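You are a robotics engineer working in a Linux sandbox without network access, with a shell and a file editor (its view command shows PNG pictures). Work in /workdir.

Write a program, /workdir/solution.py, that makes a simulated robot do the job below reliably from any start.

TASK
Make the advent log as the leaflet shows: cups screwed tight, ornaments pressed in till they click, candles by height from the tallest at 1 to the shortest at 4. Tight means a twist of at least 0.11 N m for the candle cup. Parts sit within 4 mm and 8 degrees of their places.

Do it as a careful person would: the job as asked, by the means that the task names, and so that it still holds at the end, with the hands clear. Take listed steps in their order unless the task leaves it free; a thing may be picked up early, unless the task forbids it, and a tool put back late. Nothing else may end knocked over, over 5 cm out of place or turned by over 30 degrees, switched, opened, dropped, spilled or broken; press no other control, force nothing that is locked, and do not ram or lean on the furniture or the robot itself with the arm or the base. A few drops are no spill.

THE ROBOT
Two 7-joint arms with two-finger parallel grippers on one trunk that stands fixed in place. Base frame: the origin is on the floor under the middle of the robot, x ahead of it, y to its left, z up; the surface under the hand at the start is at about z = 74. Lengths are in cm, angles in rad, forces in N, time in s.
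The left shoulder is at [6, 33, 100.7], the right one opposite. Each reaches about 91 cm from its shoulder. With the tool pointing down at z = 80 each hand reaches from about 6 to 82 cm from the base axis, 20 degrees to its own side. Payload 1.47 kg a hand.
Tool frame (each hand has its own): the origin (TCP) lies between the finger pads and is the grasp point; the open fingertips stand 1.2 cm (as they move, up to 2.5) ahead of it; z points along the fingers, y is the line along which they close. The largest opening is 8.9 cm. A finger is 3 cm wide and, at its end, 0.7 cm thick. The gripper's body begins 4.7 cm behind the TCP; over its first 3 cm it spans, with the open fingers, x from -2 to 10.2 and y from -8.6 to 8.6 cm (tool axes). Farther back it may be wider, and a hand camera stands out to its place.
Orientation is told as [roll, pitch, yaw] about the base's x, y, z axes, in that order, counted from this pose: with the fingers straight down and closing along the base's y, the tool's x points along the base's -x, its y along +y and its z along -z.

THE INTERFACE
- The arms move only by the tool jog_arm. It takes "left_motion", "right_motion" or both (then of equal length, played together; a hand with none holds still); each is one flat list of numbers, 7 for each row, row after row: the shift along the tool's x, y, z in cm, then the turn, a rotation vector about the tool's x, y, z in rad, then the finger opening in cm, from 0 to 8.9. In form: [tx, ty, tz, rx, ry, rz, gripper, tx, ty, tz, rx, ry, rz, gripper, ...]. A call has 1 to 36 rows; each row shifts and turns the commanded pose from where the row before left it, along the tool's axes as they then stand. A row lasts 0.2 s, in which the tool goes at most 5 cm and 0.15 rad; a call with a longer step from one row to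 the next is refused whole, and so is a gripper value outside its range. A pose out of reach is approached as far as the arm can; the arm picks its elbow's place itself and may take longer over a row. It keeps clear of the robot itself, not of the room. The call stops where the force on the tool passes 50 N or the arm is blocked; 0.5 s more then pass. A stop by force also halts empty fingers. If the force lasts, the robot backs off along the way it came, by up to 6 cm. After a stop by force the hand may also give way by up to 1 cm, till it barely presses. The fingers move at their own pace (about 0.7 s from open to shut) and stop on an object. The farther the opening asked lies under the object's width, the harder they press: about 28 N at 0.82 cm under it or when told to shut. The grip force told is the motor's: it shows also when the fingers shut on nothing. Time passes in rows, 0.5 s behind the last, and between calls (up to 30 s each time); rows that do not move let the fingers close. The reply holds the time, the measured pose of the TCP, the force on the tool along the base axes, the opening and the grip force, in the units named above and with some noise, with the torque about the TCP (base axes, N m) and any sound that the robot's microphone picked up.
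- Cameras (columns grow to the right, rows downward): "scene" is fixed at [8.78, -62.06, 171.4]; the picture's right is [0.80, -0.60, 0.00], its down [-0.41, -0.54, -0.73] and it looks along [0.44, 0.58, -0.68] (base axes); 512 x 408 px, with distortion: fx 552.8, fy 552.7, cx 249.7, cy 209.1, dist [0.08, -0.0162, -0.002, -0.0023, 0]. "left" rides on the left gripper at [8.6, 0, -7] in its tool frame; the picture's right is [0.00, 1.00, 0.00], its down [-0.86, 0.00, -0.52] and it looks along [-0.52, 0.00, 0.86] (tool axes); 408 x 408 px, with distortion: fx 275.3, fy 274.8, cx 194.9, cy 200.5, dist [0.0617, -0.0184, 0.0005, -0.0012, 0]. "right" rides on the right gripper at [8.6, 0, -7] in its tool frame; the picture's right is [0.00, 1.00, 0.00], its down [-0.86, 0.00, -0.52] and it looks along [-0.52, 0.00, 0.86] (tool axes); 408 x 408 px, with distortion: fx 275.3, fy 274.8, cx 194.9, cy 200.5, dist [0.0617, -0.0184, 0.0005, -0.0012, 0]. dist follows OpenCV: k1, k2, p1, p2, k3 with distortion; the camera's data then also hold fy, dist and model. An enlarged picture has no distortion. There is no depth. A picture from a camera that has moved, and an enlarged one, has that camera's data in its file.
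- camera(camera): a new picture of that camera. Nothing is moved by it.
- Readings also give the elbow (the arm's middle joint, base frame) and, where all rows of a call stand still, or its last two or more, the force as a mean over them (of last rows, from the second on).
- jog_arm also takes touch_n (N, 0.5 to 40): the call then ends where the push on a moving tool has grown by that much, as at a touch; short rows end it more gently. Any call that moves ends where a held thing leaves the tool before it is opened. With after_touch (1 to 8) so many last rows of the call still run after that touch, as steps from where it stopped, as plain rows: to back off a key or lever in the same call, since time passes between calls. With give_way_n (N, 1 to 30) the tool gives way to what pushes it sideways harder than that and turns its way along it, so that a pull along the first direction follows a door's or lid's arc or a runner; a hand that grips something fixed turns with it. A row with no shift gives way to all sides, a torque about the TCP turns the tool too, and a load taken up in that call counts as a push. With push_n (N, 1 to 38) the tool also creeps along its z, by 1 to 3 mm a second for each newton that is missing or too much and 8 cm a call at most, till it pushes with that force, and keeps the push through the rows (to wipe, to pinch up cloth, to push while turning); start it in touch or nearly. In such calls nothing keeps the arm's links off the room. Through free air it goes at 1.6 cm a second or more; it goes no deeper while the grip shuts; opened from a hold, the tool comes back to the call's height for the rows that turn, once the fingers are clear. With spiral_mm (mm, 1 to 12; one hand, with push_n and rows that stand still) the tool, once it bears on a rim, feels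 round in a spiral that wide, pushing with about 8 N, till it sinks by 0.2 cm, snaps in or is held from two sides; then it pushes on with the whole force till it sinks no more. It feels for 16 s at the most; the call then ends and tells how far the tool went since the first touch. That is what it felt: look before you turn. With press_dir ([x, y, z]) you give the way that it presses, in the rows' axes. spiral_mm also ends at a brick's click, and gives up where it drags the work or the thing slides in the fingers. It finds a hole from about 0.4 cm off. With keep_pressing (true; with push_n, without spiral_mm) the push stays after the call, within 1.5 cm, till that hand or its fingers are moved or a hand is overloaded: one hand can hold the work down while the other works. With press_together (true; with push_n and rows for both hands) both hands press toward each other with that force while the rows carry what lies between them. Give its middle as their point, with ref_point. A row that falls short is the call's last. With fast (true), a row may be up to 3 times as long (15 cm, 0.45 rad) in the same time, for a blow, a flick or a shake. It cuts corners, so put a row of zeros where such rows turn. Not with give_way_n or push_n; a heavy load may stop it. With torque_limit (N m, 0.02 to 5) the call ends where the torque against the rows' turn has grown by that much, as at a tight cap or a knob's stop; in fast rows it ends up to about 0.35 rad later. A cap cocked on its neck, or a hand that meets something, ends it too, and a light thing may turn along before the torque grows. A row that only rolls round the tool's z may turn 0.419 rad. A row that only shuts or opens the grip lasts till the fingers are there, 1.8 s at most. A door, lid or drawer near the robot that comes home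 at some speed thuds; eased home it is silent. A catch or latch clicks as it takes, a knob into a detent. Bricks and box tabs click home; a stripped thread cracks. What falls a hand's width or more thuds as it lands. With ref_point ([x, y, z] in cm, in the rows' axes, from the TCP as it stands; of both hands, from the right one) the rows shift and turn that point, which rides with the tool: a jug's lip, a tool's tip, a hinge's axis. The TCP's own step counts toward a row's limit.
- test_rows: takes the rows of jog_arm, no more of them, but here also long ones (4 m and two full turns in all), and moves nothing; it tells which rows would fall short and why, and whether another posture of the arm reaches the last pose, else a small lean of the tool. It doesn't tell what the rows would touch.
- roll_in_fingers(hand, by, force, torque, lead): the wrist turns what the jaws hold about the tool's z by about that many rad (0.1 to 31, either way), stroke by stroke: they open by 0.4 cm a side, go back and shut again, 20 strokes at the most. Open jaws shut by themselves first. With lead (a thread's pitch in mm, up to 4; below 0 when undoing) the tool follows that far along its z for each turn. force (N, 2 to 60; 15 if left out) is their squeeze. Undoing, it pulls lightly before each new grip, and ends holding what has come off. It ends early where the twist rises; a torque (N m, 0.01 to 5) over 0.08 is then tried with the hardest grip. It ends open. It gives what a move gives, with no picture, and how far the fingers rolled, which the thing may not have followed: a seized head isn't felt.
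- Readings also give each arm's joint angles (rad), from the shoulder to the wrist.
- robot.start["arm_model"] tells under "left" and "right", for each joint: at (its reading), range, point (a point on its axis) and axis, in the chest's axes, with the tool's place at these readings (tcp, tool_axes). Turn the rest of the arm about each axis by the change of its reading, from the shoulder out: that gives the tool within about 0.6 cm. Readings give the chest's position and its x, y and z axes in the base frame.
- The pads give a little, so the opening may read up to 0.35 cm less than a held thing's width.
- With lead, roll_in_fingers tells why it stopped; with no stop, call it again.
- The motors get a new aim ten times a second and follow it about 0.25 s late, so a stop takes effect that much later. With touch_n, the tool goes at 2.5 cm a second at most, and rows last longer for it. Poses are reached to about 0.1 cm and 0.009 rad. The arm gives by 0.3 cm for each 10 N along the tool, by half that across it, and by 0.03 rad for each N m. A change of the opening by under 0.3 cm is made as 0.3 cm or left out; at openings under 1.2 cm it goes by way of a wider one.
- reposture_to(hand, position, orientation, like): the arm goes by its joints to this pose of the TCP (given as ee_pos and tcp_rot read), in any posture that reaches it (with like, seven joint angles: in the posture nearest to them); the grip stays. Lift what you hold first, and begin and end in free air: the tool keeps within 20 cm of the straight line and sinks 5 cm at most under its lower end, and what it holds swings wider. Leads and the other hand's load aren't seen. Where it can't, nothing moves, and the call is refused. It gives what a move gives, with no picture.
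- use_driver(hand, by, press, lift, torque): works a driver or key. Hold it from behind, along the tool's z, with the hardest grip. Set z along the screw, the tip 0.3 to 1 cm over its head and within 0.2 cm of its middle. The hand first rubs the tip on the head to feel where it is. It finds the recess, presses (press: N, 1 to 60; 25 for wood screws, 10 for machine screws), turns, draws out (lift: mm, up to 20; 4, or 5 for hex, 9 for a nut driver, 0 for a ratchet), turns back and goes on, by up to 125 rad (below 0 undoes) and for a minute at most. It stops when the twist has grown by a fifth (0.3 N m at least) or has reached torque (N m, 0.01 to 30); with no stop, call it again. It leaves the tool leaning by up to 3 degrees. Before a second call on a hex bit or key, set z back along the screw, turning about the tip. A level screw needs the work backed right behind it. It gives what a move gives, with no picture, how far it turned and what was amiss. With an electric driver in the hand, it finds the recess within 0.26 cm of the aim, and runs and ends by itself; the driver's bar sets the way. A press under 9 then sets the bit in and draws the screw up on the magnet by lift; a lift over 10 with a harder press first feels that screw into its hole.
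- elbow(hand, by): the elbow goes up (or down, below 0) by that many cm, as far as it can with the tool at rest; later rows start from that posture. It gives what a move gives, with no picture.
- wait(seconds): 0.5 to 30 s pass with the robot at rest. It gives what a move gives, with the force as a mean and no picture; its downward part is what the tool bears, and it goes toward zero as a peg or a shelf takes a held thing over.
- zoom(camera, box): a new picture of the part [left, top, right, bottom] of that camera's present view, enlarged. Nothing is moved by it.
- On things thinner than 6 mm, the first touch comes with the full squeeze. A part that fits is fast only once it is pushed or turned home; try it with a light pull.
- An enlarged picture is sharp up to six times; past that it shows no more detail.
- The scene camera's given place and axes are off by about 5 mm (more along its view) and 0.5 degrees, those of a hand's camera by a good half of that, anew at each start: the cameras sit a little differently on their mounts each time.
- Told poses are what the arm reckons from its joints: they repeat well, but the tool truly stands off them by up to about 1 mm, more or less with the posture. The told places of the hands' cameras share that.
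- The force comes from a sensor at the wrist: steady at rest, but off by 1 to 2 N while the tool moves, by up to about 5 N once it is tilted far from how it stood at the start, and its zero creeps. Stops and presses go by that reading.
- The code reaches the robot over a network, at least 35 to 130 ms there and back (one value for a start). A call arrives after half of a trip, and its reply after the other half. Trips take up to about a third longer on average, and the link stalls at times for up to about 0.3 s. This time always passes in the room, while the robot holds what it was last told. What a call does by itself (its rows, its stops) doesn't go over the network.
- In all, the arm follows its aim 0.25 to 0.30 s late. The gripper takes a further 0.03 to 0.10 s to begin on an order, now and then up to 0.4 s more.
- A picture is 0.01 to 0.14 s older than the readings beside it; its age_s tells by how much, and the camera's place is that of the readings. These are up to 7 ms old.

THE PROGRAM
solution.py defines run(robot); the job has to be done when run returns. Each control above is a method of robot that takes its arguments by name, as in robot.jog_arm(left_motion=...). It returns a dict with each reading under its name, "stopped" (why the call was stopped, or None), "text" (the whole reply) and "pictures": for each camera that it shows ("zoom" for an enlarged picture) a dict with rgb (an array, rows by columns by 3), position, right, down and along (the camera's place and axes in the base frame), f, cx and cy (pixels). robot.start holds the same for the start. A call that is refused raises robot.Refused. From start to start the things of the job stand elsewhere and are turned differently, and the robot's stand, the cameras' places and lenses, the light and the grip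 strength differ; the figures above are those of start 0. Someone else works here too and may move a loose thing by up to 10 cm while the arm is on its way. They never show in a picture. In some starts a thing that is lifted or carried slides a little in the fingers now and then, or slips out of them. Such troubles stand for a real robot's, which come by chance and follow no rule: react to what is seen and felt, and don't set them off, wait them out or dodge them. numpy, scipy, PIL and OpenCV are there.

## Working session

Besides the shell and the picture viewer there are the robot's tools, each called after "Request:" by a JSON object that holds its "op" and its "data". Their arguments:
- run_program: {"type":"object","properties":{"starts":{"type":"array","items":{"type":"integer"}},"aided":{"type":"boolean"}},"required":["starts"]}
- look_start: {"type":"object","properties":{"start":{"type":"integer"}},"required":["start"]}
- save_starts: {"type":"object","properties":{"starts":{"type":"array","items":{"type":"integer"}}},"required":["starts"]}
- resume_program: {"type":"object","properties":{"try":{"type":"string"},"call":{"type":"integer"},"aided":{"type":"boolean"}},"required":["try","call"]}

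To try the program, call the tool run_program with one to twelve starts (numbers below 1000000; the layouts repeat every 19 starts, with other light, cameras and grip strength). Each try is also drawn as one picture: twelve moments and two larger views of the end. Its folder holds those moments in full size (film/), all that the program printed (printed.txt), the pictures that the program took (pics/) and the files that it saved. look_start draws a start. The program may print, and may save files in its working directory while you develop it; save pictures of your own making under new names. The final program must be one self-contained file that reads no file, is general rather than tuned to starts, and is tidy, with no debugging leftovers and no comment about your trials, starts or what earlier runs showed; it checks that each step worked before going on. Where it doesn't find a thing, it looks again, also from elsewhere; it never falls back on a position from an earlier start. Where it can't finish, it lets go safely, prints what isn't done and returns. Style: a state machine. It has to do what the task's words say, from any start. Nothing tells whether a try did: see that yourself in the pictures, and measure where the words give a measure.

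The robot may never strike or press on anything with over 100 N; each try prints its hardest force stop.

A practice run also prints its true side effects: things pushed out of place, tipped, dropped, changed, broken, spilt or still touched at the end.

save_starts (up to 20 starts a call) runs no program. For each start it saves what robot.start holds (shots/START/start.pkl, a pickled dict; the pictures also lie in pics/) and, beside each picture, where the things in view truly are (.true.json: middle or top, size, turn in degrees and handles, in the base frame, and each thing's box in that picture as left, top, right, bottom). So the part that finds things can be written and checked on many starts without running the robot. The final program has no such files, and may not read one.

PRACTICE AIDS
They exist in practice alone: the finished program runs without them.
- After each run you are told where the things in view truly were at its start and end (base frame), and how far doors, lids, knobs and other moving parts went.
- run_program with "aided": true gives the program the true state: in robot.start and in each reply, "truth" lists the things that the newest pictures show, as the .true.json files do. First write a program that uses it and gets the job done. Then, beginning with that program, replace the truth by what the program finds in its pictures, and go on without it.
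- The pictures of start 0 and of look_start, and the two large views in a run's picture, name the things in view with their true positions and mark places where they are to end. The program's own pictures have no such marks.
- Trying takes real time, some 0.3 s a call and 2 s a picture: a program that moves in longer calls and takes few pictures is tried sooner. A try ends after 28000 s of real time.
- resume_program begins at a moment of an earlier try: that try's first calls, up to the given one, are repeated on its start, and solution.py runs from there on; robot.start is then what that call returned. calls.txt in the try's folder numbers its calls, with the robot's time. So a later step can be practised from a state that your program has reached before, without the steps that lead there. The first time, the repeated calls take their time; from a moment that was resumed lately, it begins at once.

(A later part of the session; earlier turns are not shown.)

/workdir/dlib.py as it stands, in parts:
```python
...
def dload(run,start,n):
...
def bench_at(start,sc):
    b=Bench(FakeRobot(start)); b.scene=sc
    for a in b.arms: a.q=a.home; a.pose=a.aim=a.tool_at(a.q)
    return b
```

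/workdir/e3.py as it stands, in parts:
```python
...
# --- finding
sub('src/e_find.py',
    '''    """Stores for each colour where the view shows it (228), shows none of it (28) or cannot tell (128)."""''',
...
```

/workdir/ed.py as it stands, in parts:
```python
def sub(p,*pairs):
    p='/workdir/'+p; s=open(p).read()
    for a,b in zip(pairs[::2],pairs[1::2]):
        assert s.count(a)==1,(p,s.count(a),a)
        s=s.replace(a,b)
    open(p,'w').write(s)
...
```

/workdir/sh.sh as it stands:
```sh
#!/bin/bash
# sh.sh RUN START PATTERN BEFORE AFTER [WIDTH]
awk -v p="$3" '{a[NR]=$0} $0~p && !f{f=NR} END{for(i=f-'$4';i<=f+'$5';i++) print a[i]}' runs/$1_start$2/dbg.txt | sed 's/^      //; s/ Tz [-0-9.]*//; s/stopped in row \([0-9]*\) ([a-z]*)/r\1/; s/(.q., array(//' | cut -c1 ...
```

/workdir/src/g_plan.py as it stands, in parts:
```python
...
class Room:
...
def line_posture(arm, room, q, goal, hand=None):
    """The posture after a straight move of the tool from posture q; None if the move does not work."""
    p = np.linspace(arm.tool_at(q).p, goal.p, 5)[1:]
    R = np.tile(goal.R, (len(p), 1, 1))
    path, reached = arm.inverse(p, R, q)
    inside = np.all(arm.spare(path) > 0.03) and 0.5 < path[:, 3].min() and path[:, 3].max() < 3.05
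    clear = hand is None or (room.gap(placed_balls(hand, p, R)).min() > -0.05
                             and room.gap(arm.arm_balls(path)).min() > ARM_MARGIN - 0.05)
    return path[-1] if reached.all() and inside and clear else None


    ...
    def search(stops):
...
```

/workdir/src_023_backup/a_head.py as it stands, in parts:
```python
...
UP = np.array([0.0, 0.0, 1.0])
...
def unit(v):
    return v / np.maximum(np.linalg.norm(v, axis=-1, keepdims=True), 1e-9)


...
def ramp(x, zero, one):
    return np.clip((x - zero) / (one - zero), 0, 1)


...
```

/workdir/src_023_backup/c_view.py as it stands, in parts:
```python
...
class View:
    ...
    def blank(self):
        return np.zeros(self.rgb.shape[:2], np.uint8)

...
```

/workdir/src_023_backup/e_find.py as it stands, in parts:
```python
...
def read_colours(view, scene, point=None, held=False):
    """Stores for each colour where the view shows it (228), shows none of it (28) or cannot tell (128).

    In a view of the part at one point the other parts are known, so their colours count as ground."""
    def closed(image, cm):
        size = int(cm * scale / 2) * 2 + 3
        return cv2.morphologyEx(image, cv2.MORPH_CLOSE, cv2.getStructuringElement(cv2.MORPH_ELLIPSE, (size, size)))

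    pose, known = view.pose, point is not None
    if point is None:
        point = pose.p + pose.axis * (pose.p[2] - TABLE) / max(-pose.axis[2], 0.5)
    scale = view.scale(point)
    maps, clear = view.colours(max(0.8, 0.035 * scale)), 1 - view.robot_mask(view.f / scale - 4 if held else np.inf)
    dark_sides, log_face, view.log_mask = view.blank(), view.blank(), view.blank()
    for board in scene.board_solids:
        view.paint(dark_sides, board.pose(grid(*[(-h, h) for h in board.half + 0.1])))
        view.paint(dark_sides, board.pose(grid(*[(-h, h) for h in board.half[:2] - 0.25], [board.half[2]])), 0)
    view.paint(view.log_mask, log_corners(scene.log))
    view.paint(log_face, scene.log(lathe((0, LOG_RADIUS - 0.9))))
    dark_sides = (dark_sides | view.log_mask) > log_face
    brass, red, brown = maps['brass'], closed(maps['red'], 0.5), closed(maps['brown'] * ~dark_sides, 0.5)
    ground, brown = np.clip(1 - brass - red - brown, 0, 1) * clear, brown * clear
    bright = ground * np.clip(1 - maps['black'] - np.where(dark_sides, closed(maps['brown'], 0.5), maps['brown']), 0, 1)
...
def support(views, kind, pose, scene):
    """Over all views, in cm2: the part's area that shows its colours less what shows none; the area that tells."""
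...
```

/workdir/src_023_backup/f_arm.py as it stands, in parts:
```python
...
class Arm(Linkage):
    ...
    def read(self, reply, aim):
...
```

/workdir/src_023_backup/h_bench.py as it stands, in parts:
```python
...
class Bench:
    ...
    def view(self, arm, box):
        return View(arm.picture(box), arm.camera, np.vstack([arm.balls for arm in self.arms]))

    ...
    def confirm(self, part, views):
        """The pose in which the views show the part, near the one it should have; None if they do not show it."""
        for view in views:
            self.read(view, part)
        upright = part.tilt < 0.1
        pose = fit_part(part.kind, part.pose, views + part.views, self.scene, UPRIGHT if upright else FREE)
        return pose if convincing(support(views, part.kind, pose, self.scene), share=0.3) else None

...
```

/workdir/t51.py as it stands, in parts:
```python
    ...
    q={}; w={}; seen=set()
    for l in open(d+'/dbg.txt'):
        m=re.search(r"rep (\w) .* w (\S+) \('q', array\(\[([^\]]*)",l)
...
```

View /tmp/m.png

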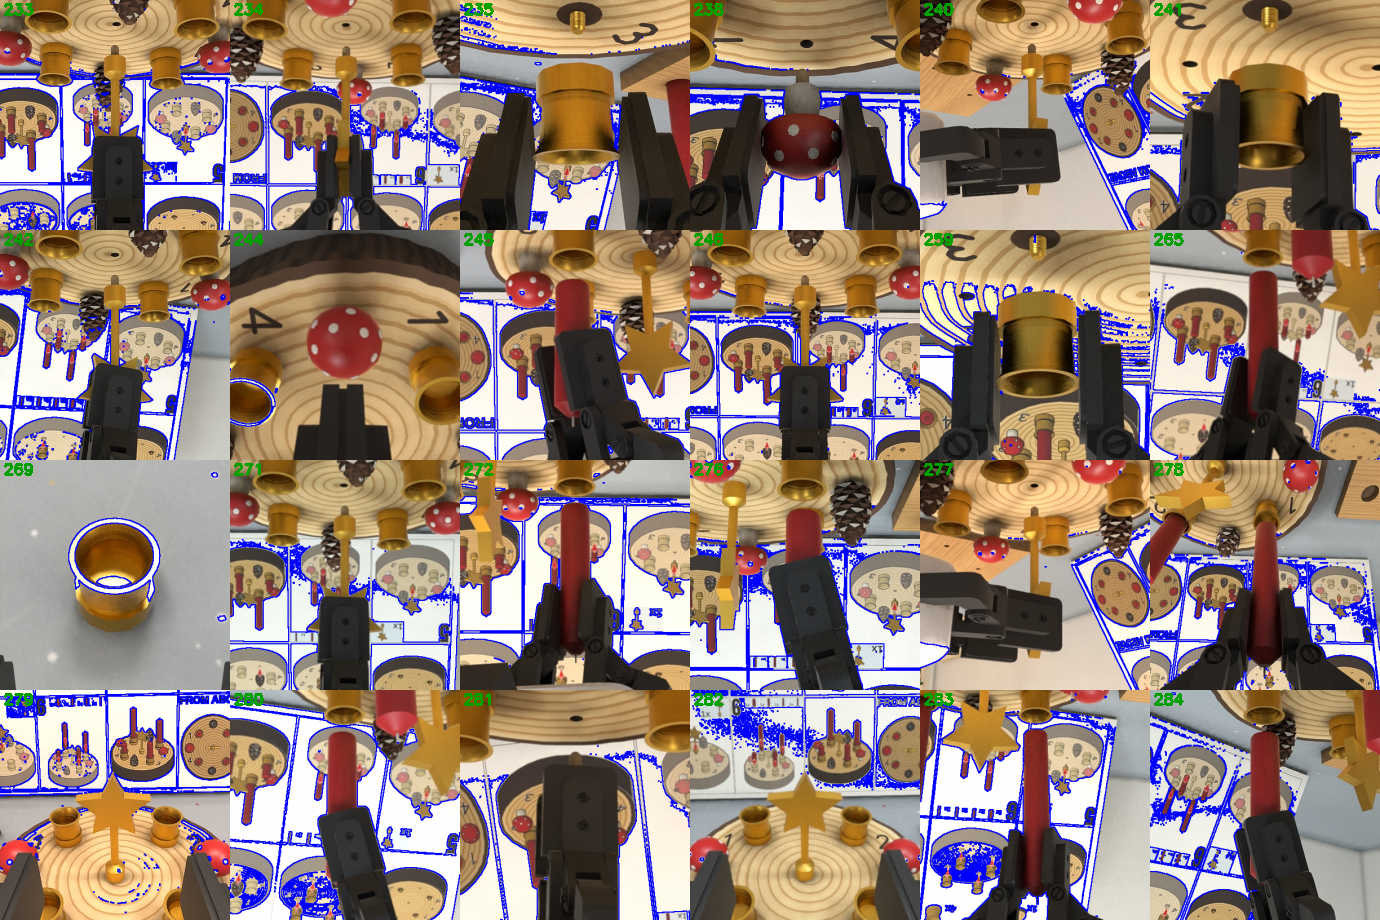

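```bash
cd /workdir && cat > e61.py <<'E'
from ed import *
sub('src/e_find.py',
'''    In a view of the part at one point the other parts are known, so their colours count as ground."""''',
'''    In a view of the part at one point the other parts are known, so their colours count as ground.
    Seen from nearly straight above, level brass glares white, so white tells nothing."""''',
'''    dark_sides, log_face, view.log_mask = view.blank(), view.blank(), view.blank()
''',
'''    if known and unit(pose.p - point)[2] > 0.85:
        clear = clear * ramp(view.rgb[..., :2].min(2).astype(np.float32), 240, 225)
    dark_sides, log_face, view.log_mask = view.blank(), view.blank(), view.blank()
''')
E
python3 e61.py; cat > t57.py <<'E'
from dlib import *
import glob,re
n=0
for d in sorted(glob.glob('runs/023_start*')+glob.glob('runs/021_start*')):
    r,s=map(int,re.findall(r'\d+',d))
    L=open(d+'/dbg.txt').read()
    for f in sorted(glob.glob(d+'/d*_confirm_*.jpg')):
        i=int(os.path.basename(f)[1:4]); k,poses,V,sc,T=dload(r,s,i)
        if len(V)!=1: continue
        c=poses[0](UP*k.body); z=unit(V[0].pose.p-c)[2]
        g=(V[0].rgb[...,:2].min(2)>228).mean()
        if z>0.85 and g>0.004:
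            b=bench_at(s%19,sc); part=min(sc.parts,key=lambda p:np.linalg.norm(p.middle-c)); 
            pose=b.confirm(part,V)
            old=re.search(r'confirm d%d .*'%i,L).group(0)
            print(s,i,k.name,'z %.2f glare %.3f'%(z,g),'old',old[old.rindex('['):],'new',support(V,k,pose or part.pose,sc).round(1), pose and poses[1] and (pose.p-poses[1].p).round(2))
E
python3 t57.py
```

```text
233 4 cup z 0.87 glare 0.008 old [8.93 9.02] new [8.9 9. ] [-0. -0. -0.]
233 16 cup z 0.92 glare 0.008 old [7.22 8.24] new [7.4 8.1] [ 0.04 -0.03  0.05]
233 44 cone z 0.90 glare 0.012 old [6.28 6.6 ] new [6.3 6.6] [ 0. -0.  0.]
233 59 shortest candle z 0.88 glare 0.005 old [5.81 5.86] new [5.8 5.9] [0. 0. 0.]
233 70 tallest candle z 0.98 glare 0.011 old [5.95 6.36] new [6.  6.4] [0. 0. 0.]
234 1 cup z 0.88 glare 0.006 old [9.1  9.12] new [9.1 9.1] [0. 0. 0.]
234 46 star z 0.88 glare 0.013 old [4.93 4.97] new [4.9 5. ] [0. 0. 0.]
234 47 star z 0.88 glare 0.012 old [4.95 4.99] new [5. 5.] [0. 0. 0.]
234 59 tallest candle z 0.98 glare 0.005 old [7.31 7.52] new [7.3 7.5] [0. 0. 0.]
235 10 cup z 0.88 glare 0.011 old [8.17 8.87] new [8.3 8.8] [-0. -0.  0.]
235 16 cup z 0.93 glare 0.005 old [7.42 7.96] new [7.6 7.9] [ 0.    0.05 -0.  ]
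235 18 cup z 0.89 glare 0.008 old [8.08 8.74] new [8.2 8.6] [0.02 0.03 0.04]
235 49 star z 0.89 glare 0.011 old [4.83 4.92] new [4.8 4.9] [0. 0. 0.]
238 16 cup z 0.96 glare 0.008 old [7.37 8.09] new [7.4 8.1] [ 0.   -0.02  0.01]
238 30 cone z 0.87 glare 0.005 old [6.25 6.6 ] new [6.3 6.6] [ 0. -0.  0.]
238 33 toadstool z 0.86 glare 0.007 old [6.85 7.28] new [6.9 7.3] [ 0. -0.  0.]
238 48 star z 0.90 glare 0.017 old [8.55 8.72] new [8.6 8.7] [0. 0. 0.]
238 54 short candle z 0.97 glare 0.015 old [5.43 5.5 ] new [5.4 5.5] [ 0.  0. -0.]
238 60 tallest candle z 0.98 glare 0.024 old [6.33 6.83] new [6.3 6.8] [0. 0. 0.]
240 53 shortest candle z 0.87 glare 0.005 old [5.71 5.79] new [5.7 5.8] [0. 0. 0.]
241 30 cone z 0.97 glare 0.010 old [5.28 5.72] new [5.3 5.7] [0. 0. 0.]
241 33 toadstool z 0.92 glare 0.008 old [5.29 5.87] new [5.5 5.9] [ 0.02 -0.02 -0.2 ]
241 39 toadstool z 0.96 glare 0.035 old [7.23 7.58] new [7.2 7.6] [ 0. -0. -0.]
241 43 star z 1.00 glare 0.004 old [14.2  14.48] new [12.6 13.8] [-0.    0.   -0.32]
241 48 star z 0.87 glare 0.033 old [6.36 6.57] new [6.4 6.6] [0. 0. 0.]
241 54 short candle z 0.97 glare 0.011 old [5.27 5.35] new [5.3 5.3] [ 0. -0.  0.]
242 9 cup z 0.88 glare 0.011 old [7.97 8.76] new [8.  8.8] [ 0.  0. -0.]
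242 36 cone z 0.86 glare 0.010 old [6.55 6.98] new [6.6 7. ] [ 0. -0. -0.]
242 38 toadstool z 0.94 glare 0.011 old [5.08 5.89] new [5.3 5.7] [-0.08  0.01 -0.06]
242 44 toadstool z 0.85 glare 0.019 old [6.8 7.3] new [6.8 7.3] [-0. -0.  0.]
242 49 star z 0.87 glare 0.011 old [8.77 8.89] new [8.8 8.9] [ 0. -0. -0.]
242 55 short candle z 0.97 glare 0.005 old [5.85 5.93] new [5.9 5.9] [0. 0. 0.]
242 58 tall candle z 0.98 glare 0.009 old [6.67 6.82] new [6.7 6.8] [ 0. -0.  0.]
242 61 tallest candle z 0.97 glare 0.018 old [6.79 7.38] new [6.8 7.4] [0. 0. 0.]
244 33 cone z 0.88 glare 0.006 old [5.24 5.67] new [5.2 5.7] [0. 0. 0.]
244 37 toadstool z 0.85 glare 0.007 old [6.9 7.3] new [6.9 7.3] [0. 0. 0.]
245 6 cup z 0.93 glare 0.043 old [8.67 8.68] new [8.7 8.7] [0. 0. 0.]
245 13 cup z 0.88 glare 0.023 old [8.23 8.86] new [8.5 8.7] [-0.   -0.01  0.  ]
245 15 cup z 0.99 glare 0.006 old [6.65 7.82] new [6.7 7.7] [0.02 0.06 0.09]
245 20 cup z 0.95 glare 0.005 old [8.18 8.34] new [8.2 8.3] [0. 0. 0.]
245 28 cone z 0.99 glare 0.011 old [5.36 5.54] new [5.4 5.5] [ 0. -0.  0.]
245 34 toadstool z 0.88 glare 0.005 old [5.84 6.27] new [5.8 6.2] [-0.04  0.01 -0.03]
245 40 toadstool z 0.91 glare 0.020 old [4.94 5.6 ] new [5.2 5.6] [ 0.05 -0.01 -0.22]
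245 47 star z 0.95 glare 0.035 old [7.6  7.87] new [7.6 7.9] [0. 0. 0.]
245 49 star z 0.90 glare 0.023 old [8.32 8.67] new [8.3 8.7] [0. 0. 0.]
245 61 tallest candle z 0.97 glare 0.006 old [6.24 6.74] new [6.2 6.7] [0. 0. 0.]
246 2 cup z 0.87 glare 0.022 old [9.05 9.09] new [9.1 9.1] [0. 0. 0.]
246 4 cup z 0.88 glare 0.039 old [5.04 8.56] new [6.6 7.2] [-0.07 -0.11  0.  ]
246 6 cup z 0.88 glare 0.006 old [5.76 5.9 ] new [5.8 5.9] [-0.  0.  0.]
246 33 cone z 0.87 glare 0.004 old [6.62 7.05] new [6.6 7. ] [ 0. -0. -0.]
246 65 tallest candle z 0.98 glare 0.005 old [7.64 7.78] new [7.6 7.8] [0. 0. 0.]
259 39 star z 0.99 glare 0.008 old [14.02 14.25] new [13.3 14.1] [ 0.07 -0.04 -0.19]
259 47 shortest candle z 0.88 glare 0.019 old [5.59 5.65] new [5.6 5.7] [0. 0. 0.]
259 53 tall candle z 0.97 glare 0.022 old [5.22 5.49] new [5.2 5.5] [0. 0. 0.]
259 56 tallest candle z 0.98 glare 0.006 old [6.33 6.55] new [6.3 6.5] [-0.  0.  0.]
265 12 cup z 0.88 glare 0.008 old [7.32 7.38] new [7.3 7.4] [-0. -0. -0.]
265 18 cup z 0.93 glare 0.010 old [7.8  8.43] new [7.8 8.4] [0. 0. 0.]
265 60 tallest candle z 0.98 glare 0.009 old [6.37 6.5 ] new [6.4 6.5] [0. 0. 0.]
269 24 cup z 0.85 glare 0.037 old [3.77 8.5 ] new [5.5 7.1] [-0.1  -0.16  0.  ]
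269 69 tallest candle z 0.98 glare 0.006 old [7.21 7.37] new [7.2 7.4] [0. 0. 0.]
271 12 cup z 0.88 glare 0.007 old [9.05 9.06] new [9.  9.1] [ 0. -0.  0.]
271 18 cup z 0.88 glare 0.008 old [7.67 8.72] new [7.9 8.6] [-0.03  0.01 -0.02]
271 30 cone z 0.95 glare 0.041 old [5.62 5.9 ] new [5.6 5.9] [-0.  0. -0.]
271 61 tallest candle z 0.98 glare 0.005 old [7.2  7.39] new [7.2 7.4] [0. 0. 0.]
272 1 cup z 0.88 glare 0.009 old [9.07 9.1 ] new [9.1 9.1] [0. 0. 0.]
272 9 cup z 0.88 glare 0.050 old [9.04 9.05] new [9.1 9.1] [-0. -0.  0.]
272 11 cup z 0.89 glare 0.036 old [8.26 8.85] new [8.6 8.6] [-0.01 -0.02  0.  ]
272 13 cup z 0.99 glare 0.053 old [6.11 7.45] new [6.7 7. ] [ 0. -0.  0.]
272 15 cup z 1.00 glare 0.080 old [-1.53  7.4 ] new [2.8 3.8] None
272 25 cone z 0.87 glare 0.017 old [6.56 7.01] new [6.6 7. ] [-0. -0.  0.]
272 36 cone z 0.87 glare 0.006 old [6.26 7.25] new [6.3 7.2] [0. 0. 0.]
272 40 cone z 0.88 glare 0.005 old [6.26 6.89] new [6.3 6.9] [-0. -0.  0.]
272 43 toadstool z 0.86 glare 0.009 old [6.73 7.2 ] new [6.7 7.2] [0. 0. 0.]
272 44 toadstool z 0.85 glare 0.022 old [6.67 7.15] new [6.7 7.2] [-0. -0. -0.]
272 47 toadstool z 0.92 glare 0.005 old [7.05 7.47] new [7.  7.5] [0. 0. 0.]
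272 48 toadstool z 0.88 glare 0.007 old [6.94 7.24] new [6.9 7.2] [ 0. -0.  0.]
272 51 star z 0.88 glare 0.031 old [4.84 5.04] new [4.8 5. ] [0. 0. 0.]
272 52 star z 0.88 glare 0.028 old [4.87 5.02] new [4.9 5. ] [0. 0. 0.]
276 16 cup z 0.95 glare 0.008 old [7.38 8.21] new [7.4 8.1] [ 0.02 -0.    0.09]
276 26 cone z 0.88 glare 0.009 old [6.28 6.78] new [6.3 6.8] [0. 0. 0.]
276 38 toadstool z 0.92 glare 0.006 old [7.1  7.34] new [7.1 7.3] [ 0. -0.  0.]
276 45 star z 0.85 glare 0.056 old [4.95 5.15] new [4.9 5.1] [ 0. -0.  0.]
276 51 short candle z 0.97 glare 0.019 old [5.84 5.92] new [5.8 5.9] [0. 0. 0.]
277 10 cup z 0.88 glare 0.038 old [9.16 9.16] new [9.2 9.2] [0. 0. 0.]
277 12 cup z 0.89 glare 0.036 old [7.9  8.77] new [8.3 8.4] [-0.01 -0.03  0.  ]
277 26 cone z 0.92 glare 0.007 old [6.32 6.53] new [6.3 6.5] [0. 0. 0.]
277 34 toadstool z 0.92 glare 0.010 old [7.05 7.35] new [7.  7.4] [0. 0. 0.]
277 35 toadstool z 0.88 glare 0.018 old [7.19 7.27] new [7.2 7.3] [0. 0. 0.]
277 49 tall candle z 0.97 glare 0.006 old [5.31 5.53] new [5.3 5.5] [0. 0. 0.]
278 13 cup z 0.92 glare 0.008 old [6.43 6.93] new [6.4 6.9] [0. 0. 0.]
278 24 cone z 0.89 glare 0.004 old [5.36 5.71] new [5.4 5.7] [0. 0. 0.]
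278 31 toadstool z 0.86 glare 0.024 old [7.11 7.31] new [7.1 7.3] [0. 0. 0.]
278 32 toadstool z 0.86 glare 0.020 old [7.16 7.24] new [7.2 7.2] [0. 0. 0.]
278 42 star z 0.98 glare 0.026 old [13.41 13.69] new [13.1 13.6] [ 0.05 -0.07 -0.17]
279 7 cup z 0.87 glare 0.040 old [4.58 8.67] new [6.5 6.9] [-0.14 -0.08  0.  ]
279 9 cup z 0.87 glare 0.039 old [7.49 8.86] new [8.1 8.3] [-0.03 -0.02  0.  ]
279 28 cone z 0.88 glare 0.028 old [6.49 6.94] new [6.5 6.9] [-0. -0.  0.]
279 32 cone z 0.97 glare 0.010 old [5.75 5.91] new [5.7 5.9] [-0.  0. -0.]
279 33 cone z 0.97 glare 0.004 old [5.69 5.91] new [5.7 5.9] [ 0. -0.  0.]
279 37 toadstool z 0.86 glare 0.101 old [6.78 7.44] new [6.8 7.4] [-0.01  0.02  0.  ]
279 41 toadstool z 0.96 glare 0.037 old [7.19 7.6 ] new [7.2 7.6] [ 0. -0.  0.]
279 42 toadstool z 0.85 glare 0.007 old [6.98 7.28] new [7.  7.3] [0. 0. 0.]
279 44 star z 1.00 glare 0.024 old [13.37 14.33] new [13.  13.9] [ 0.04  0.09 -0.34]
279 49 star z 0.88 glare 0.010 old [4.91 5.  ] new [4.9 5. ] [0. 0. 0.]
279 57 short candle z 0.97 glare 0.021 old [5.57 5.65] new [5.6 5.7] [0. 0. 0.]
279 60 tall candle z 0.97 glare 0.006 old [5.83 5.93] new [5.8 5.9] [0. 0. 0.]
280 9 cup z 0.88 glare 0.006 old [8.65 8.84] new [8.7 8.8] [ 0. -0.  0.]
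280 11 cup z 0.88 glare 0.020 old [9.11 9.14] new [9.1 9.1] [0. 0. 0.]
280 13 cup z 0.88 glare 0.033 old [8.13 8.88] new [8.5 8.6] [ 0.   -0.01  0.  ]
280 17 cup z 0.87 glare 0.004 old [7.53 8.77] new [8.1 8.6] [ 0.06  0.1  -0.03]
280 25 cone z 0.88 glare 0.061 old [5.87 6.79] new [5.9 6.8] [0. 0. 0.]
280 32 toadstool z 0.92 glare 0.020 old [4.91 6.02] new [5.1 5.6] [-0.01 -0.03 -0.08]
280 43 star z 0.86 glare 0.020 old [4.8  5.05] new [4.8 5.1] [0. 0. 0.]
281 10 cup z 0.88 glare 0.037 old [6.47 8.56] new [7.2 8.1] [-0.16 -0.12  0.  ]
281 14 cup z 0.87 glare 0.014 old [9.01 9.03] new [9. 9.] [0. 0. 0.]
281 18 cup z 0.89 glare 0.005 old [8.12 8.63] new [8.1 8.7] [-0.03  0.01 -0.  ]
281 25 cone z 0.87 glare 0.008 old [5.14 5.68] new [5.1 5.7] [0. 0. 0.]
281 26 cone z 0.87 glare 0.016 old [5.2  5.67] new [5.2 5.7] [ 0. -0.  0.]
281 45 star z 0.96 glare 0.023 old [13.05 13.56] new [12.7 13.6] [-0.03  0.09 -0.12]
281 50 star z 0.88 glare 0.011 old [4.78 5.01] new [4.8 5. ] [0. 0. 0.]
281 64 tallest candle z 0.98 glare 0.011 old [6.52 6.79] new [6.5 6.8] [0. 0. 0.]
282 11 cup z 0.99 glare 0.074 old [0.85 7.16] new [3.8 4.8] None
282 18 cup z 0.87 glare 0.012 old [9.15 9.16] new [9.2 9.2] [0. 0. 0.]
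282 20 cup z 0.88 glare 0.007 old [8.99 9.01] new [9. 9.] [-0.  0.  0.]
282 49 star z 0.98 glare 0.006 old [13.07 13.9 ] new [13.1 13.7] [ 0.05 -0.01 -0.29]
283 6 cup z 0.87 glare 0.030 old [4.39 4.43] new [4.4 4.4] [0. 0. 0.]
283 8 cup z 0.87 glare 0.071 old [9.03 9.09] new [9.  9.1] [ 0.  0. -0.]
283 13 cup z 0.92 glare 0.008 old [8.77 8.8 ] new [8.8 8.8] [0. 0. 0.]
283 15 cup z 0.96 glare 0.032 old [7.15 8.09] new [7.2 8. ] [ 0.02 -0.05  0.05]
283 20 cup z 0.94 glare 0.010 old [8.22 8.47] new [8.2 8.5] [0. 0. 0.]
283 24 cone z 0.97 glare 0.342 old [4.91 5.4 ] new [4.6 5.1] [-0.    0.01  0.  ]
283 25 cone z 0.87 glare 0.046 old [5.46 5.76] new [5.5 5.8] [0. 0. 0.]
283 28 cone z 0.99 glare 0.030 old [5.17 5.46] new [5.2 5.5] [0. 0. 0.]
283 38 toadstool z 0.98 glare 0.015 old [4.86 5.99] new [5.  5.8] [-0.16  0.2  -0.09]
283 40 toadstool z 0.92 glare 0.024 old [4.74 5.87] new [5.1 5.5] [ 0.02  0.04 -0.26]
283 45 toadstool z 0.85 glare 0.009 old [7.09 7.18] new [7.1 7.2] [0. 0. 0.]
283 46 star z 0.99 glare 0.008 old [3.98 4.17] new [4.2 4.3] [0. 0. 0.]
283 48 star z 0.99 glare 0.056 old [4.51 4.54] new [4.5 4.5] [0. 0. 0.]
283 49 star z 0.90 glare 0.087 old [5.18 5.85] new [5.2 5.9] [ 0.  0. -0.]
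283 58 tall candle z 0.99 glare 0.009 old [5.2  5.25] new [5.2 5.3] [ 0. -0.  0.]
284 6 cup z 0.88 glare 0.015 old [7.84 8.29] new [7.9 8.2] [0. 0. 0.]
```

```bash
cd /workdir && cat > t58.py <<'E'
from dlib import *
for r,s,i in ((21,246,4),(23,269,24),(23,279,7),(23,281,10),(23,280,17),(23,272,15),(23,282,11)):
    k,poses,V,sc,T=dload(r,s,i); c=poses[0](UP*k.body)
    b=bench_at(s%19,sc); part=min(sc.parts,key=lambda p:np.linalg.norm(p.middle-c)); pose=b.confirm(part,V)
    t=min((t['centre'] for t in T if t['name']=='candle cup'),key=lambda t:np.linalg.norm(c-t))
    print(s,i,'prior',(c-t).round(2),'old',poses[1] and (poses[1](UP*1.4)-t).round(2),'new',pose and (pose(UP*1.4)-t).round(2))
E
python3 t58.py; (time python3 t13.py 0 1 2 3 4 5 6 7 8 9 > /tmp/p1.txt 2>&1) 2>&1 | grep real & python3 t13.py 10 11 12 13 14 15 16 17 18 > /tmp/p2.txt 2>&1; wait; cat /tmp/p1.txt /tmp/p2.txt | grep -E "layout|NONE|lie|Error| s$" | cut -c1-150 | paste -s | sed 's/layout/\nlayout/g'
```

```text
246 4 prior [-0.01 -0.04  0.  ] old [ 0.1   0.15 -0.  ] new [ 0.03  0.03 -0.  ]
269 24 prior [0.03 0.06 0.  ] old [0.13 0.27 0.  ] new [0.04 0.11 0.  ]
279 7 prior [0.04 0.03 0.  ] old [0.11 0.17 0.  ] new [-0.04  0.09  0.  ]
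281 10 prior [-0.03 -0.09  0.  ] old [0.18 0.12 0.  ] new [0.02 0.   0.  ]
280 17 prior [-0.03 -0.07  0.02] old [-0.01 -0.01  0.07] new [0.07 0.11 0.06]
272 15 prior [ 0.08 -0.02  0.  ] old None new [-0.03 -0.02 -0.  ]
282 11 prior [-0.04  0.07  0.  ] old None new [-0.09  0.06 -0.  ]
real	4m35.232s

layout 0 [66.118  6.504]	   28.4 s	
layout 1 [59.832 -6.976]	   cup [ 71. -24.  76.] 83 right -> lie [ 38. -17.] lean 92 w 2.9 cost 4.0 = 3.5 0.0 0.3	   cone [ 53. -20.  75.] 107 right -> lie [ 37. -16.] lean 103 w 2.88 cost 3.5 = 3.1 0.0 0.3	   25.7 s	
layout 2 [62.356  8.912]	   cup [ 75. -25.  75.] 84 right -> lie [ 38. -11.] lean 92 w 2.9 cost 3.9 = 3.5 0.0 0.2	   28.1 s	
layout 3 [59.027 -5.796]	   toadstool [ 44. -25.  75.] 156 right -> lie [ 38. -18.] lean 130 w 3.28 cost 5.5 = 3.8 0.7 0.8	   42.2 s	
layout 4 [62.336  3.142]	   cup [ 80. -29.  76.] 80 right -> lie [40. -7.] lean 92 w 2.9 cost 4.0 = 3.5 0.3 0.0	   toadstool [ 56. -34.  75.] 127 right -> lie [ 46. -22.] lean 115 w 3.28 cost 4.1 = 3.8 0.1 0.1	   24.1 s	
layout 5 [60.098 -0.744]	   cup [ 74. -21.  75.] 86 right -> lie [ 38. -11.] lean 92 w 2.9 cost 6.0 = 4.2 1.4 0.2	   cone [ 75. -34.  75.] 109 right -> lie [ 38. -18.] lean 103 w 2.88 cost 3.7 = 3.1 0.2 0.4	   30.0 s	
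layout 6 [63.996 -7.113]	   cone [ 83. -43.  75.] 108 right -> lie [ 44. -17.] lean 115 w 2.88 cost 5.5 = 3.8 1.6 0.0	   NONE cone [ 78. -30.  75.] 110 [('left', []), ('right', [])]	   21.7 s	
layout 7 [52.834  8.224]	   cone [ 78. -22.  75.] 108 right -> lie [ 42. -26.] lean 115 w 2.88 cost 4.7 = 3.8 0.8 0.1	   37.6 s	
layout 8 [59.506  2.622]	   cup [ 79. -19.  75.] 84 right -> lie [ 40. -23.] lean 103 w 2.9 cost 5.2 = 3.8 1.1 0.1	   toadstool [ 52. -19.  75.] 127 right -> lie [ 44. -18.] lean 115 w 3.28 cost 4.1 = 3.8 0.1 0.1	   22.9 s	
layout 9 [65.253  4.997]	   cone [ 83. -23.  75.] 107 right -> lie [ 44. -17.] lean 115 w 2.88 cost 6.4 = 3.8 2.4 0.0	   13.7 s	
layout 10 [63.5    4.738]	   cup [ 78. -22.  75.] 86 right -> lie [ 43. -21.] lean 103 w 2.9 cost 4.2 = 3.5 0.2 0.3	   star [70. -5. 76.] 77 right -> lie [ 38. -24.] lean 75 w 1.55 cost 6.9 = 6.2 0.1 0.6	   29.4 s	
layout 11 [59.379  5.104]	   cup [ 74. -28.  76.] 83 right -> lie [ 37. -20.] lean 83 w 2.9 cost 3.8 = 3.3 0.2 0.3	   35.5 s	
layout 12 [62.959 -1.615]	   30.6 s	
layout 13 [64.842  3.843]	   star [ 86. -24.  75.] 93 right -> lie [ 48. -24.] lean 103 w 1.55 cost 8.5 = 6.5 1.0 0.7	   26.3 s	
layout 14 [61.515  8.51 ]	   cup [ 75. -21.  76.] 82 right -> lie [ 37. -19.] lean 83 w 2.9 cost 4.6 = 3.6 0.7 0.2	   NONE cone [49. -8. 75.] 88 [('left', []), ('right', [])]	   20.6 s	
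layout 15 [61.292 -1.32 ]	   cup [ 74. -32.  75.] 84 right -> lie [ 37. -20.] lean 83 w 2.9 cost 4.0 = 3.3 0.4 0.3	   star [ 74. -19.  75.] 93 right -> lie [ 34. -24.] lean 83 w 0.55 cost 9.1 = 5.7 2.0 1.2	   37.1 s	
layout 16 [59.858 -6.966]	   31.5 s	
layout 17 [68.69  3.31]	   cup [ 80. -16.  75.] 90 right -> lie [ 40. -23.] lean 75 w 2.9 cost 5.8 = 3.9 1.6 0.1	   toadstool [ 52. -18.  75.] 157 right -> lie [ 44. -18.] lean 130 w 3.28 cost 5.5 = 3.8 0.8 0.8	   toadstool [ 62. -31.  76.] 102 right -> lie [ 46. -22.] lean 115 w 3.28 cost 5.5 = 3.8 1.4 0.1	   20.3 s	
layout 18 [57.08   0.294]	   cone [ 72. -10.  75.] 107 right -> lie [ 38. -22.] lean 103 w 2.88 cost 3.7 = 3.1 0.0 0.3	   toadstool [ 74. -25.  75.] 176 right -> lie [ 40. -20.] lean 160 w 3.28 cost 6.0 = 4.5 1.3 0.1	   toadstool [ 40. -20.  75.] 176 right -> lie [ 42. -22.] lean 115 w 3.28 cost 6.9 = 4.5 2.0 0.2	   35.6 s
```

```bash
cd /workdir && rm -rf /tmp/s2 && cp -r src /tmp/s2 && sed -i 's/> ARM_MARGIN - 0.05)/> -99)/' /tmp/s2/g_plan.py && (SRC=/tmp/s2 python3 t13.py 6 14 | cut -c1-140); grep -h -c NUDGE runs/023_start*/dbg.txt runs/021_start*/dbg.txt | paste -s;  grep -l NUDGE runs/02*/dbg.txt; grep PLAN runs/023_start272/dbg.txt | grep cone | cut -c1-170
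```

```text
layout 6 [63.996 -7.113]
   cone [ 83. -43.  75.] 108 right -> lie [ 44. -17.] lean 115 w 2.88 cost 5.5 = 3.8 1.6 0.0
   cone [ 44. -20.  75.] 105 right -> SLOT [63.  1.] lean 63 w 2.88 cost 8.0 = 3.2 2.2 2.4
   NONE cone [ 78. -30.  75.] 110 [('left', []), ('right', [])]
   short candle [77. 26. 78.] 0 left -> SLOT [ 69. -11.] lean 22 w 1.97 cost 2.1 = 1.4 0.2 0.5
   23.2 s
layout 14 [61.515  8.51 ]
   cup [46. 27. 75.] 86 right -> SLOT [66.  4.] lean 32 w 2.9 cost 7.2 = 2.9 3.9 0.4
   cup [ 75. -21.  76.] 82 right -> lie [ 37. -19.] lean 83 w 2.9 cost 4.6 = 3.6 0.7 0.2
   cup [ 38. -18.  75.] 86 left -> SLOT [66. 13.] lean 32 w 2.9 cost 5.9 = 2.2 3.3 0.4
   NONE cone [49. -8. 75.] 88 [('left', []), ('right', [])]
   toadstool [ 49. -25.  76.] 100 right -> SLOT [62.  1.] lean 45 w 3.28 cost 7.6 = 3.1 3.5 0.8
   17.9 s
0	0	2	0	0	4	0	1	0	1	1	0	0	2	0	0	3	1	1	0	1	0	2	0
runs/020_start221/dbg.txt
runs/020_start223/dbg.txt
runs/020_start226/dbg.txt
runs/020_start227/dbg.txt
runs/021_start234/dbg.txt
runs/021_start240/dbg.txt
runs/021_start241/dbg.txt
runs/021_start242/dbg.txt
runs/021_start245/dbg.txt
runs/021_start259/dbg.txt
runs/023_start272/dbg.txt
runs/023_start278/dbg.txt
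runs/023_start280/dbg.txt
runs/023_start282/dbg.txt
runs/023_start283/dbg.txt
  PLAN cone [ 83. -44.  75.] 108 right -> lie [ 44.  -17.4  76.1] lean 115 w 2.88 hold [1.78 0.   1.67] cost 5.5 = 3.8 1.5 0.0
  PLAN cone [ 44. -20.  75.] 108 right -> SLOT [63.1  0.6 77.9] lean 63 w 2.88 hold [1.75 0.   3.39] cost 8.1 = 3.2 2.3 2.4
  PLAN cone [64. -0. 80.] 0 right -> SLOT [ 64.9 -14.8  77.9] lean 0 w 2.88 hold [0.   0.   4.12] cost 1.1 = 1.1 0.0 -0.0
  PLAN cone [63.  1. 80.] 0 right -> SLOT [ 64.9 -14.8  77.9] lean 0 w 2.88 hold [0.   0.   4.12] cost 1.1 = 1.1 0.0 -0.0
  PLAN cone [ 79. -31.  75.] 108 right -> lie [ 42.1 -21.9  76.1] lean 103 w 2.88 hold [2.08 0.   2.74] cost 7.8 = 4.5 3.1 0.2
  PLAN cone [ 45. -20.  75.] 108 right -> SLOT [63.1  0.5 77.9] lean 63 w 2.88 hold [1.75 0.   3.39] cost 8.8 = 3.2 2.8 2.4
  PLAN cone [64. -0. 80.] 0 left -> SLOT [63.1  0.6 77.9] lean 0 w 2.88 hold [0.   0.   4.12] cost 1.1 = 1.1 0.0 0.0
  PLAN cone [63.  1. 80.] 0 right -> SLOT [63.1  0.6 77.9] lean 0 w 2.88 hold [0.   0.   4.12] cost 1.1 = 1.1 0.0 0.0
```

```bash
cd /workdir && ./sh.sh 023 282 'the star does not go down' 75 3 170 | grep -v "^  log n" | cut -c1-150
```

```text
#1137 1529 rep l  [52.68, 5.65, 96.35] [  0. -27. -60.] F [-0.3, 1.0, 0.0] w 8.88 [0.45, 0.01, 0.02, 2.18, 0.45, 0.59, 2.24]))  
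  inhand d52 star foot moved [-0.03  0.05 -0.01] axis [ 0.49 -0.59] yaw 1.6 c [59.95 -6.98 85.73] err [-0.05  0.02 -0.07] tilt 0.8 true 1 [14.57 18.98
#1140 1532 rep l  [35.99, 32.95, 105.35] [ -0. -24. -20.] F [-0.5, 1.2, -0.1] w 8.88 [-0.16, -0.96,  0.02,  2.65,  0.24,  1.09,  2.58]))  
LOWER t=1532 cpu=108
#1141 1533 jog r  [57.52, -6.75, 83.82] [ -0. -64.  -5.] F [-1.5, 1.0, 0.3] w 0.59   
#1142 1534 jog r  [57.52, -6.78, 83.81] [ -0. -64.  -5.] F [-1.3, 1.0, 0.6] w 0.59   
#1143 1536 jog r {'touch_n': 2.5} [57.57, -6.7, 83.45] [ -0. -64.  -5.] F [-1.3, 1.1, 0.9] w 0.59  r5: TOUCH 
#1144 1536 jog r  [57.57, -6.71, 83.44] [ -0. -64.  -5.] F [0.2, 2.6, 2.7] w 0.59   
#1145 1537 jog r  [57.58, -6.71, 83.41] [ -0. -64.  -5.] F [-1.5, 1.2, 5.3] w 0.59   
#1146 1538 jog r  [57.59, -6.7, 83.41] [ -0. -64.  -5.] F [-2.5, 0.7, 7.5] w 0.59   
#1147 1539 jog r  [57.58, -6.7, 83.4] [  0. -64.  -5.] F [-1.9, -0.1, 9.1] w 0.59   
#1148 1540 jog r  [57.58, -6.71, 83.41] [ -0. -64.  -5.] F [-0.9, 1.6, 1.9] w 0.59   
#1149 1541 jog r  [57.54, -6.74, 83.74] [ -0. -64.  -5.] F [-1.4, 1.3, 0.2] w 0.59   
#1150 1541 jog r  [57.86, -6.83, 83.77] [  0. -64.  -5.] F [-1.4, 1.2, 0.2] w 0.59   
#1151 1543 jog r  [57.85, -6.82, 83.77] [  0. -64.  -5.] F [-1.5, 1.3, 0.4] w 0.59   
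#1152 1544 jog r {'touch_n': 2.5} [57.91, -6.75, 83.31] [ -0. -64.  -5.] F [-1.2, 0.9, 1.2] w 0.59  r6: TOUCH 
#1153 1545 jog r  [57.94, -6.75, 83.34] [  0. -64.  -5.] F [-1.1, 0.5, 3.3] w 0.59   
#1154 1546 jog r  [57.94, -6.76, 83.34] [  1. -64.  -5.] F [-0.9, 1.4, 4.2] w 0.59   
#1155 1547 jog r  [57.95, -6.74, 83.3] [  0. -64.  -5.] F [-1.2, 1.3, 5.5] w 0.59   
#1156 1548 jog r  [57.95, -6.74, 83.29] [  0. -64.  -5.] F [-2.0, 0.5, 7.7] w 0.59   
#1157 1549 jog r  [57.95, -6.73, 83.26] [  0. -64.  -5.] F [-4.6, -0.1, 11.2] w 0.59   
#1158 1549 jog r  [57.96, -6.73, 83.33] [  0. -64.  -5.] F [-0.9, 0.8, 2.9] w 0.59   
#1159 1550 jog r  [57.92, -6.76, 83.74] [  0. -64.  -5.] F [-1.2, 1.1, 0.2] w 0.59   
#1160 1551 jog r  [57.77, -6.41, 83.76] [ -0. -65.  -5.] F [-1.2, 1.0, 0.4] w 0.59   
#1161 1552 jog r  [57.77, -6.41, 83.77] [ -0. -65.  -5.] F [-1.2, 1.0, 0.2] w 0.59   
#1162 1554 jog r {'touch_n': 2.5} [57.7, -6.37, 83.5] [ -0. -65.  -4.] F [-1.3, 0.8, 1.3] w 0.59  r4: TOUCH 
#1163 1555 jog r  [57.71, -6.37, 83.48] [ -0. -65.  -5.] F [-1.5, 0.5, 2.8] w 0.59   
#1164 1556 jog r  [57.71, -6.36, 83.46] [ -0. -64.  -4.] F [-2.0, 0.2, 5.0] w 0.59   
#1165 1556 jog r  [57.71, -6.37, 83.45] [  0. -64.  -5.] F [-1.2, 1.1, 6.3] w 0.59   
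#1166 1557 jog r  [57.74, -6.39, 83.45] [  0. -64.  -5.] F [-1.8, 0.7, 8.1] w 0.59   
#1167 1558 jog r  [57.74, -6.38, 83.43] [  0. -64.  -5.] F [-2.4, 0.1, 10.1] w 0.59   
#1168 1559 jog r  [57.73, -6.38, 83.45] [  0. -64.  -5.] F [-0.9, 0.7, 1.9] w 0.59   
#1169 1560 jog r  [57.79, -6.46, 83.74] [  0. -64.  -5.] F [-1.2, 1.2, 0.2] w 0.59   
#1170 1560 jog r  [57.3, -6.4, 83.71] [  0. -64.  -4.] F [-1.3, 1.0, 0.2] w 0.59   
#1171 1562 jog r  [57.32, -6.4, 83.73] [  0. -64.  -5.] F [-1.3, 1.0, 0.3] w 0.59   
#1172 1563 jog r {'touch_n': 2.5} [57.33, -6.4, 83.46] [  0. -64.  -5.] F [-1.0, 0.9, 1.1] w 0.59  r5: TOUCH 
#1173 1564 jog r  [57.34, -6.39, 83.44] [  0. -64.  -5.] F [-1.4, 0.6, 3.2] w 0.59   
#1174 1565 jog r  [57.34, -6.39, 83.42] [  0. -64.  -5.] F [-1.7, 0.3, 5.0] w 0.59   
#1175 1566 jog r  [57.34, -6.4, 83.41] [  0. -64.  -5.] F [-1.6, 1.0, 6.0] w 0.59   
#1176 1566 jog r  [57.33, -6.42, 83.38] [  0. -64.  -5.] F [-1.9, 0.8, 8.1] w 0.59   
#1177 1567 jog r  [57.33, -6.42, 83.36] [  0. -64.  -5.] F [-2.7, 0.1, 10.0] w 0.59   
#1178 1568 jog r  [57.33, -6.43, 83.4] [  1. -64.  -6.] F [-1.1, 1.1, 2.2] w 0.59   
#1179 1569 jog r  [57.29, -6.42, 83.69] [  1. -64.  -6.] F [-1.4, 1.1, 0.3] w 0.59   
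#1180 1570 jog r  [57.1, -6.76, 83.8] [  1. -64.  -5.] F [-1.4, 1.0, 0.2] w 0.59   
#1181 1571 jog r  [57.1, -6.75, 83.79] [  1. -64.  -5.] F [-1.4, 1.1, 0.2] w 0.59   
#1182 1572 jog r {'touch_n': 2.5} [57.1, -6.78, 83.36] [  1. -64.  -5.] F [-1.5, 0.7, 0.9] w 0.59  r6: TOUCH 
#1183 1573 jog r  [57.11, -6.77, 83.33] [  1. -64.  -5.] F [-1.5, 0.5, 2.6] w 0.59   
#1184 1574 jog r  [57.0, -6.84, 83.21] [  1. -64.  -5.] F [-2.0, 1.0, 3.2] w 0.59   
#1185 1575 jog r  [57.01, -6.83, 83.2] [  1. -64.  -5.] F [-2.3, 0.2, 5.5] w 0.59   
#1186 1576 jog r  [57.01, -6.83, 83.2] [  1. -64.  -5.] F [-3.3, -0.4, 7.0] w 0.59   
#1187 1577 jog r  [57.01, -6.83, 83.2] [  1. -64.  -5.] F [-2.5, 0.6, 8.1] w 0.59   
#1188 1577 jog r  [57.0, -6.84, 83.2] [  1. -64.  -5.] F [-2.4, 1.0, 10.7] w 0.59   
#1189 1578 jog r  [56.91, -6.9, 83.22] [  1. -64.  -5.] F [-1.3, 1.0, 1.1] w 0.59   
#1190 1579 jog r  [56.94, -6.85, 83.75] [  1. -64.  -5.] F [-1.4, 0.9, 0.3] w 0.59   
#1191 1580 jog r  [57.21, -7.16, 83.76] [  1. -64.  -6.] F [-1.4, 1.0, 0.4] w 0.59   
#1192 1581 jog r  [57.2, -7.15, 83.76] [  1. -64.  -5.] F [-1.4, 0.8, 0.4] w 0.59   
#1193 1583 jog r {'touch_n': 2.5} [57.26, -7.15, 83.47] [  1. -64.  -5.] F [-1.3, 0.8, 0.9] w 0.59  r5: TOUCH 
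#1194 1584 jog r  [57.25, -7.14, 83.45] [  1. -64.  -5.] F [-1.5, 0.4, 3.0] w 0.59   
#1195 1585 jog r  [57.26, -7.14, 83.43] [  1. -64.  -5.] F [-2.1, 0.1, 4.9] w 0.59   
#1196 1586 jog r  [57.23, -7.15, 83.41] [  1. -64.  -6.] F [-2.7, -0.6, 6.8] w 0.59   
#1197 1586 jog r  [57.23, -7.16, 83.4] [  1. -64.  -6.] F [-2.1, -0.2, 8.2] w 0.59   
#1198 1587 jog r  [57.22, -7.17, 83.4] [  1. -64.  -6.] F [-1.6, 0.9, 9.3] w 0.59   
#1199 1588 jog r  [57.22, -7.16, 83.41] [  1. -64.  -6.] F [-1.3, 0.6, 1.8] w 0.59   
#1200 1589 jog r  [57.21, -7.16, 83.69] [  1. -64.  -6.] F [-1.5, 1.0, 0.1] w 0.59   
#1201 1590 jog r  [57.73, -7.17, 83.74] [ -1. -64.  -4.] F [-1.4, 1.1, 0.3] w 0.59   
#1202 1591 jog r  [57.75, -7.16, 83.76] [ -1. -64.  -4.] F [-1.6, 0.9, 0.2] w 0.59   
#1203 1592 jog r {'touch_n': 2.5} [57.73, -7.18, 83.43] [ -1. -64.  -4.] F [-1.2, 0.8, 1.2] w 0.59  r5: TOUCH 
#1204 1593 jog r  [57.73, -7.17, 83.42] [ -1. -64.  -4.] F [-1.6, 0.3, 2.9] w 0.59   
#1205 1594 jog r  [57.73, -7.17, 83.4] [ -1. -64.  -4.] F [-2.3, -0.2, 5.1] w 0.59   
#1206 1595 jog r  [57.73, -7.18, 83.39] [ -0. -64.  -5.] F [-1.5, 0.9, 6.4] w 0.59   
#1207 1596 jog r  [57.73, -7.17, 83.38] [ -0. -64.  -5.] F [-2.4, 0.6, 7.9] w 0.59   
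#1208 1596 jog r  [57.74, -7.18, 83.35] [ -0. -64.  -5.] F [-3.0, 0.0, 9.7] w 0.59   
#1209 1597 jog r  [57.75, -7.19, 83.38] [  0. -64.  -5.] F [-1.0, 0.5, 2.1] w 0.59   
#1210 1598 jog r  [57.71, -7.18, 83.75] [  1. -64.  -5.] F [-1.5, 0.8, 0.1] w 0.59   
  !! lower Trouble('the star does not go down')
RECOVER t=1598 cpu=108
#1211 1600 jog r {'touch_n': 12} [57.71, -7.14, 86.14] [  1. -64.  -5.] F [-1.4, 0.9, 0.2] w 0.59   
  REFUSED reposture_to right [ 0.51 -0.09  0.    2.48 -0.85  0.54  1.61] it found no way there; nothing moved
```

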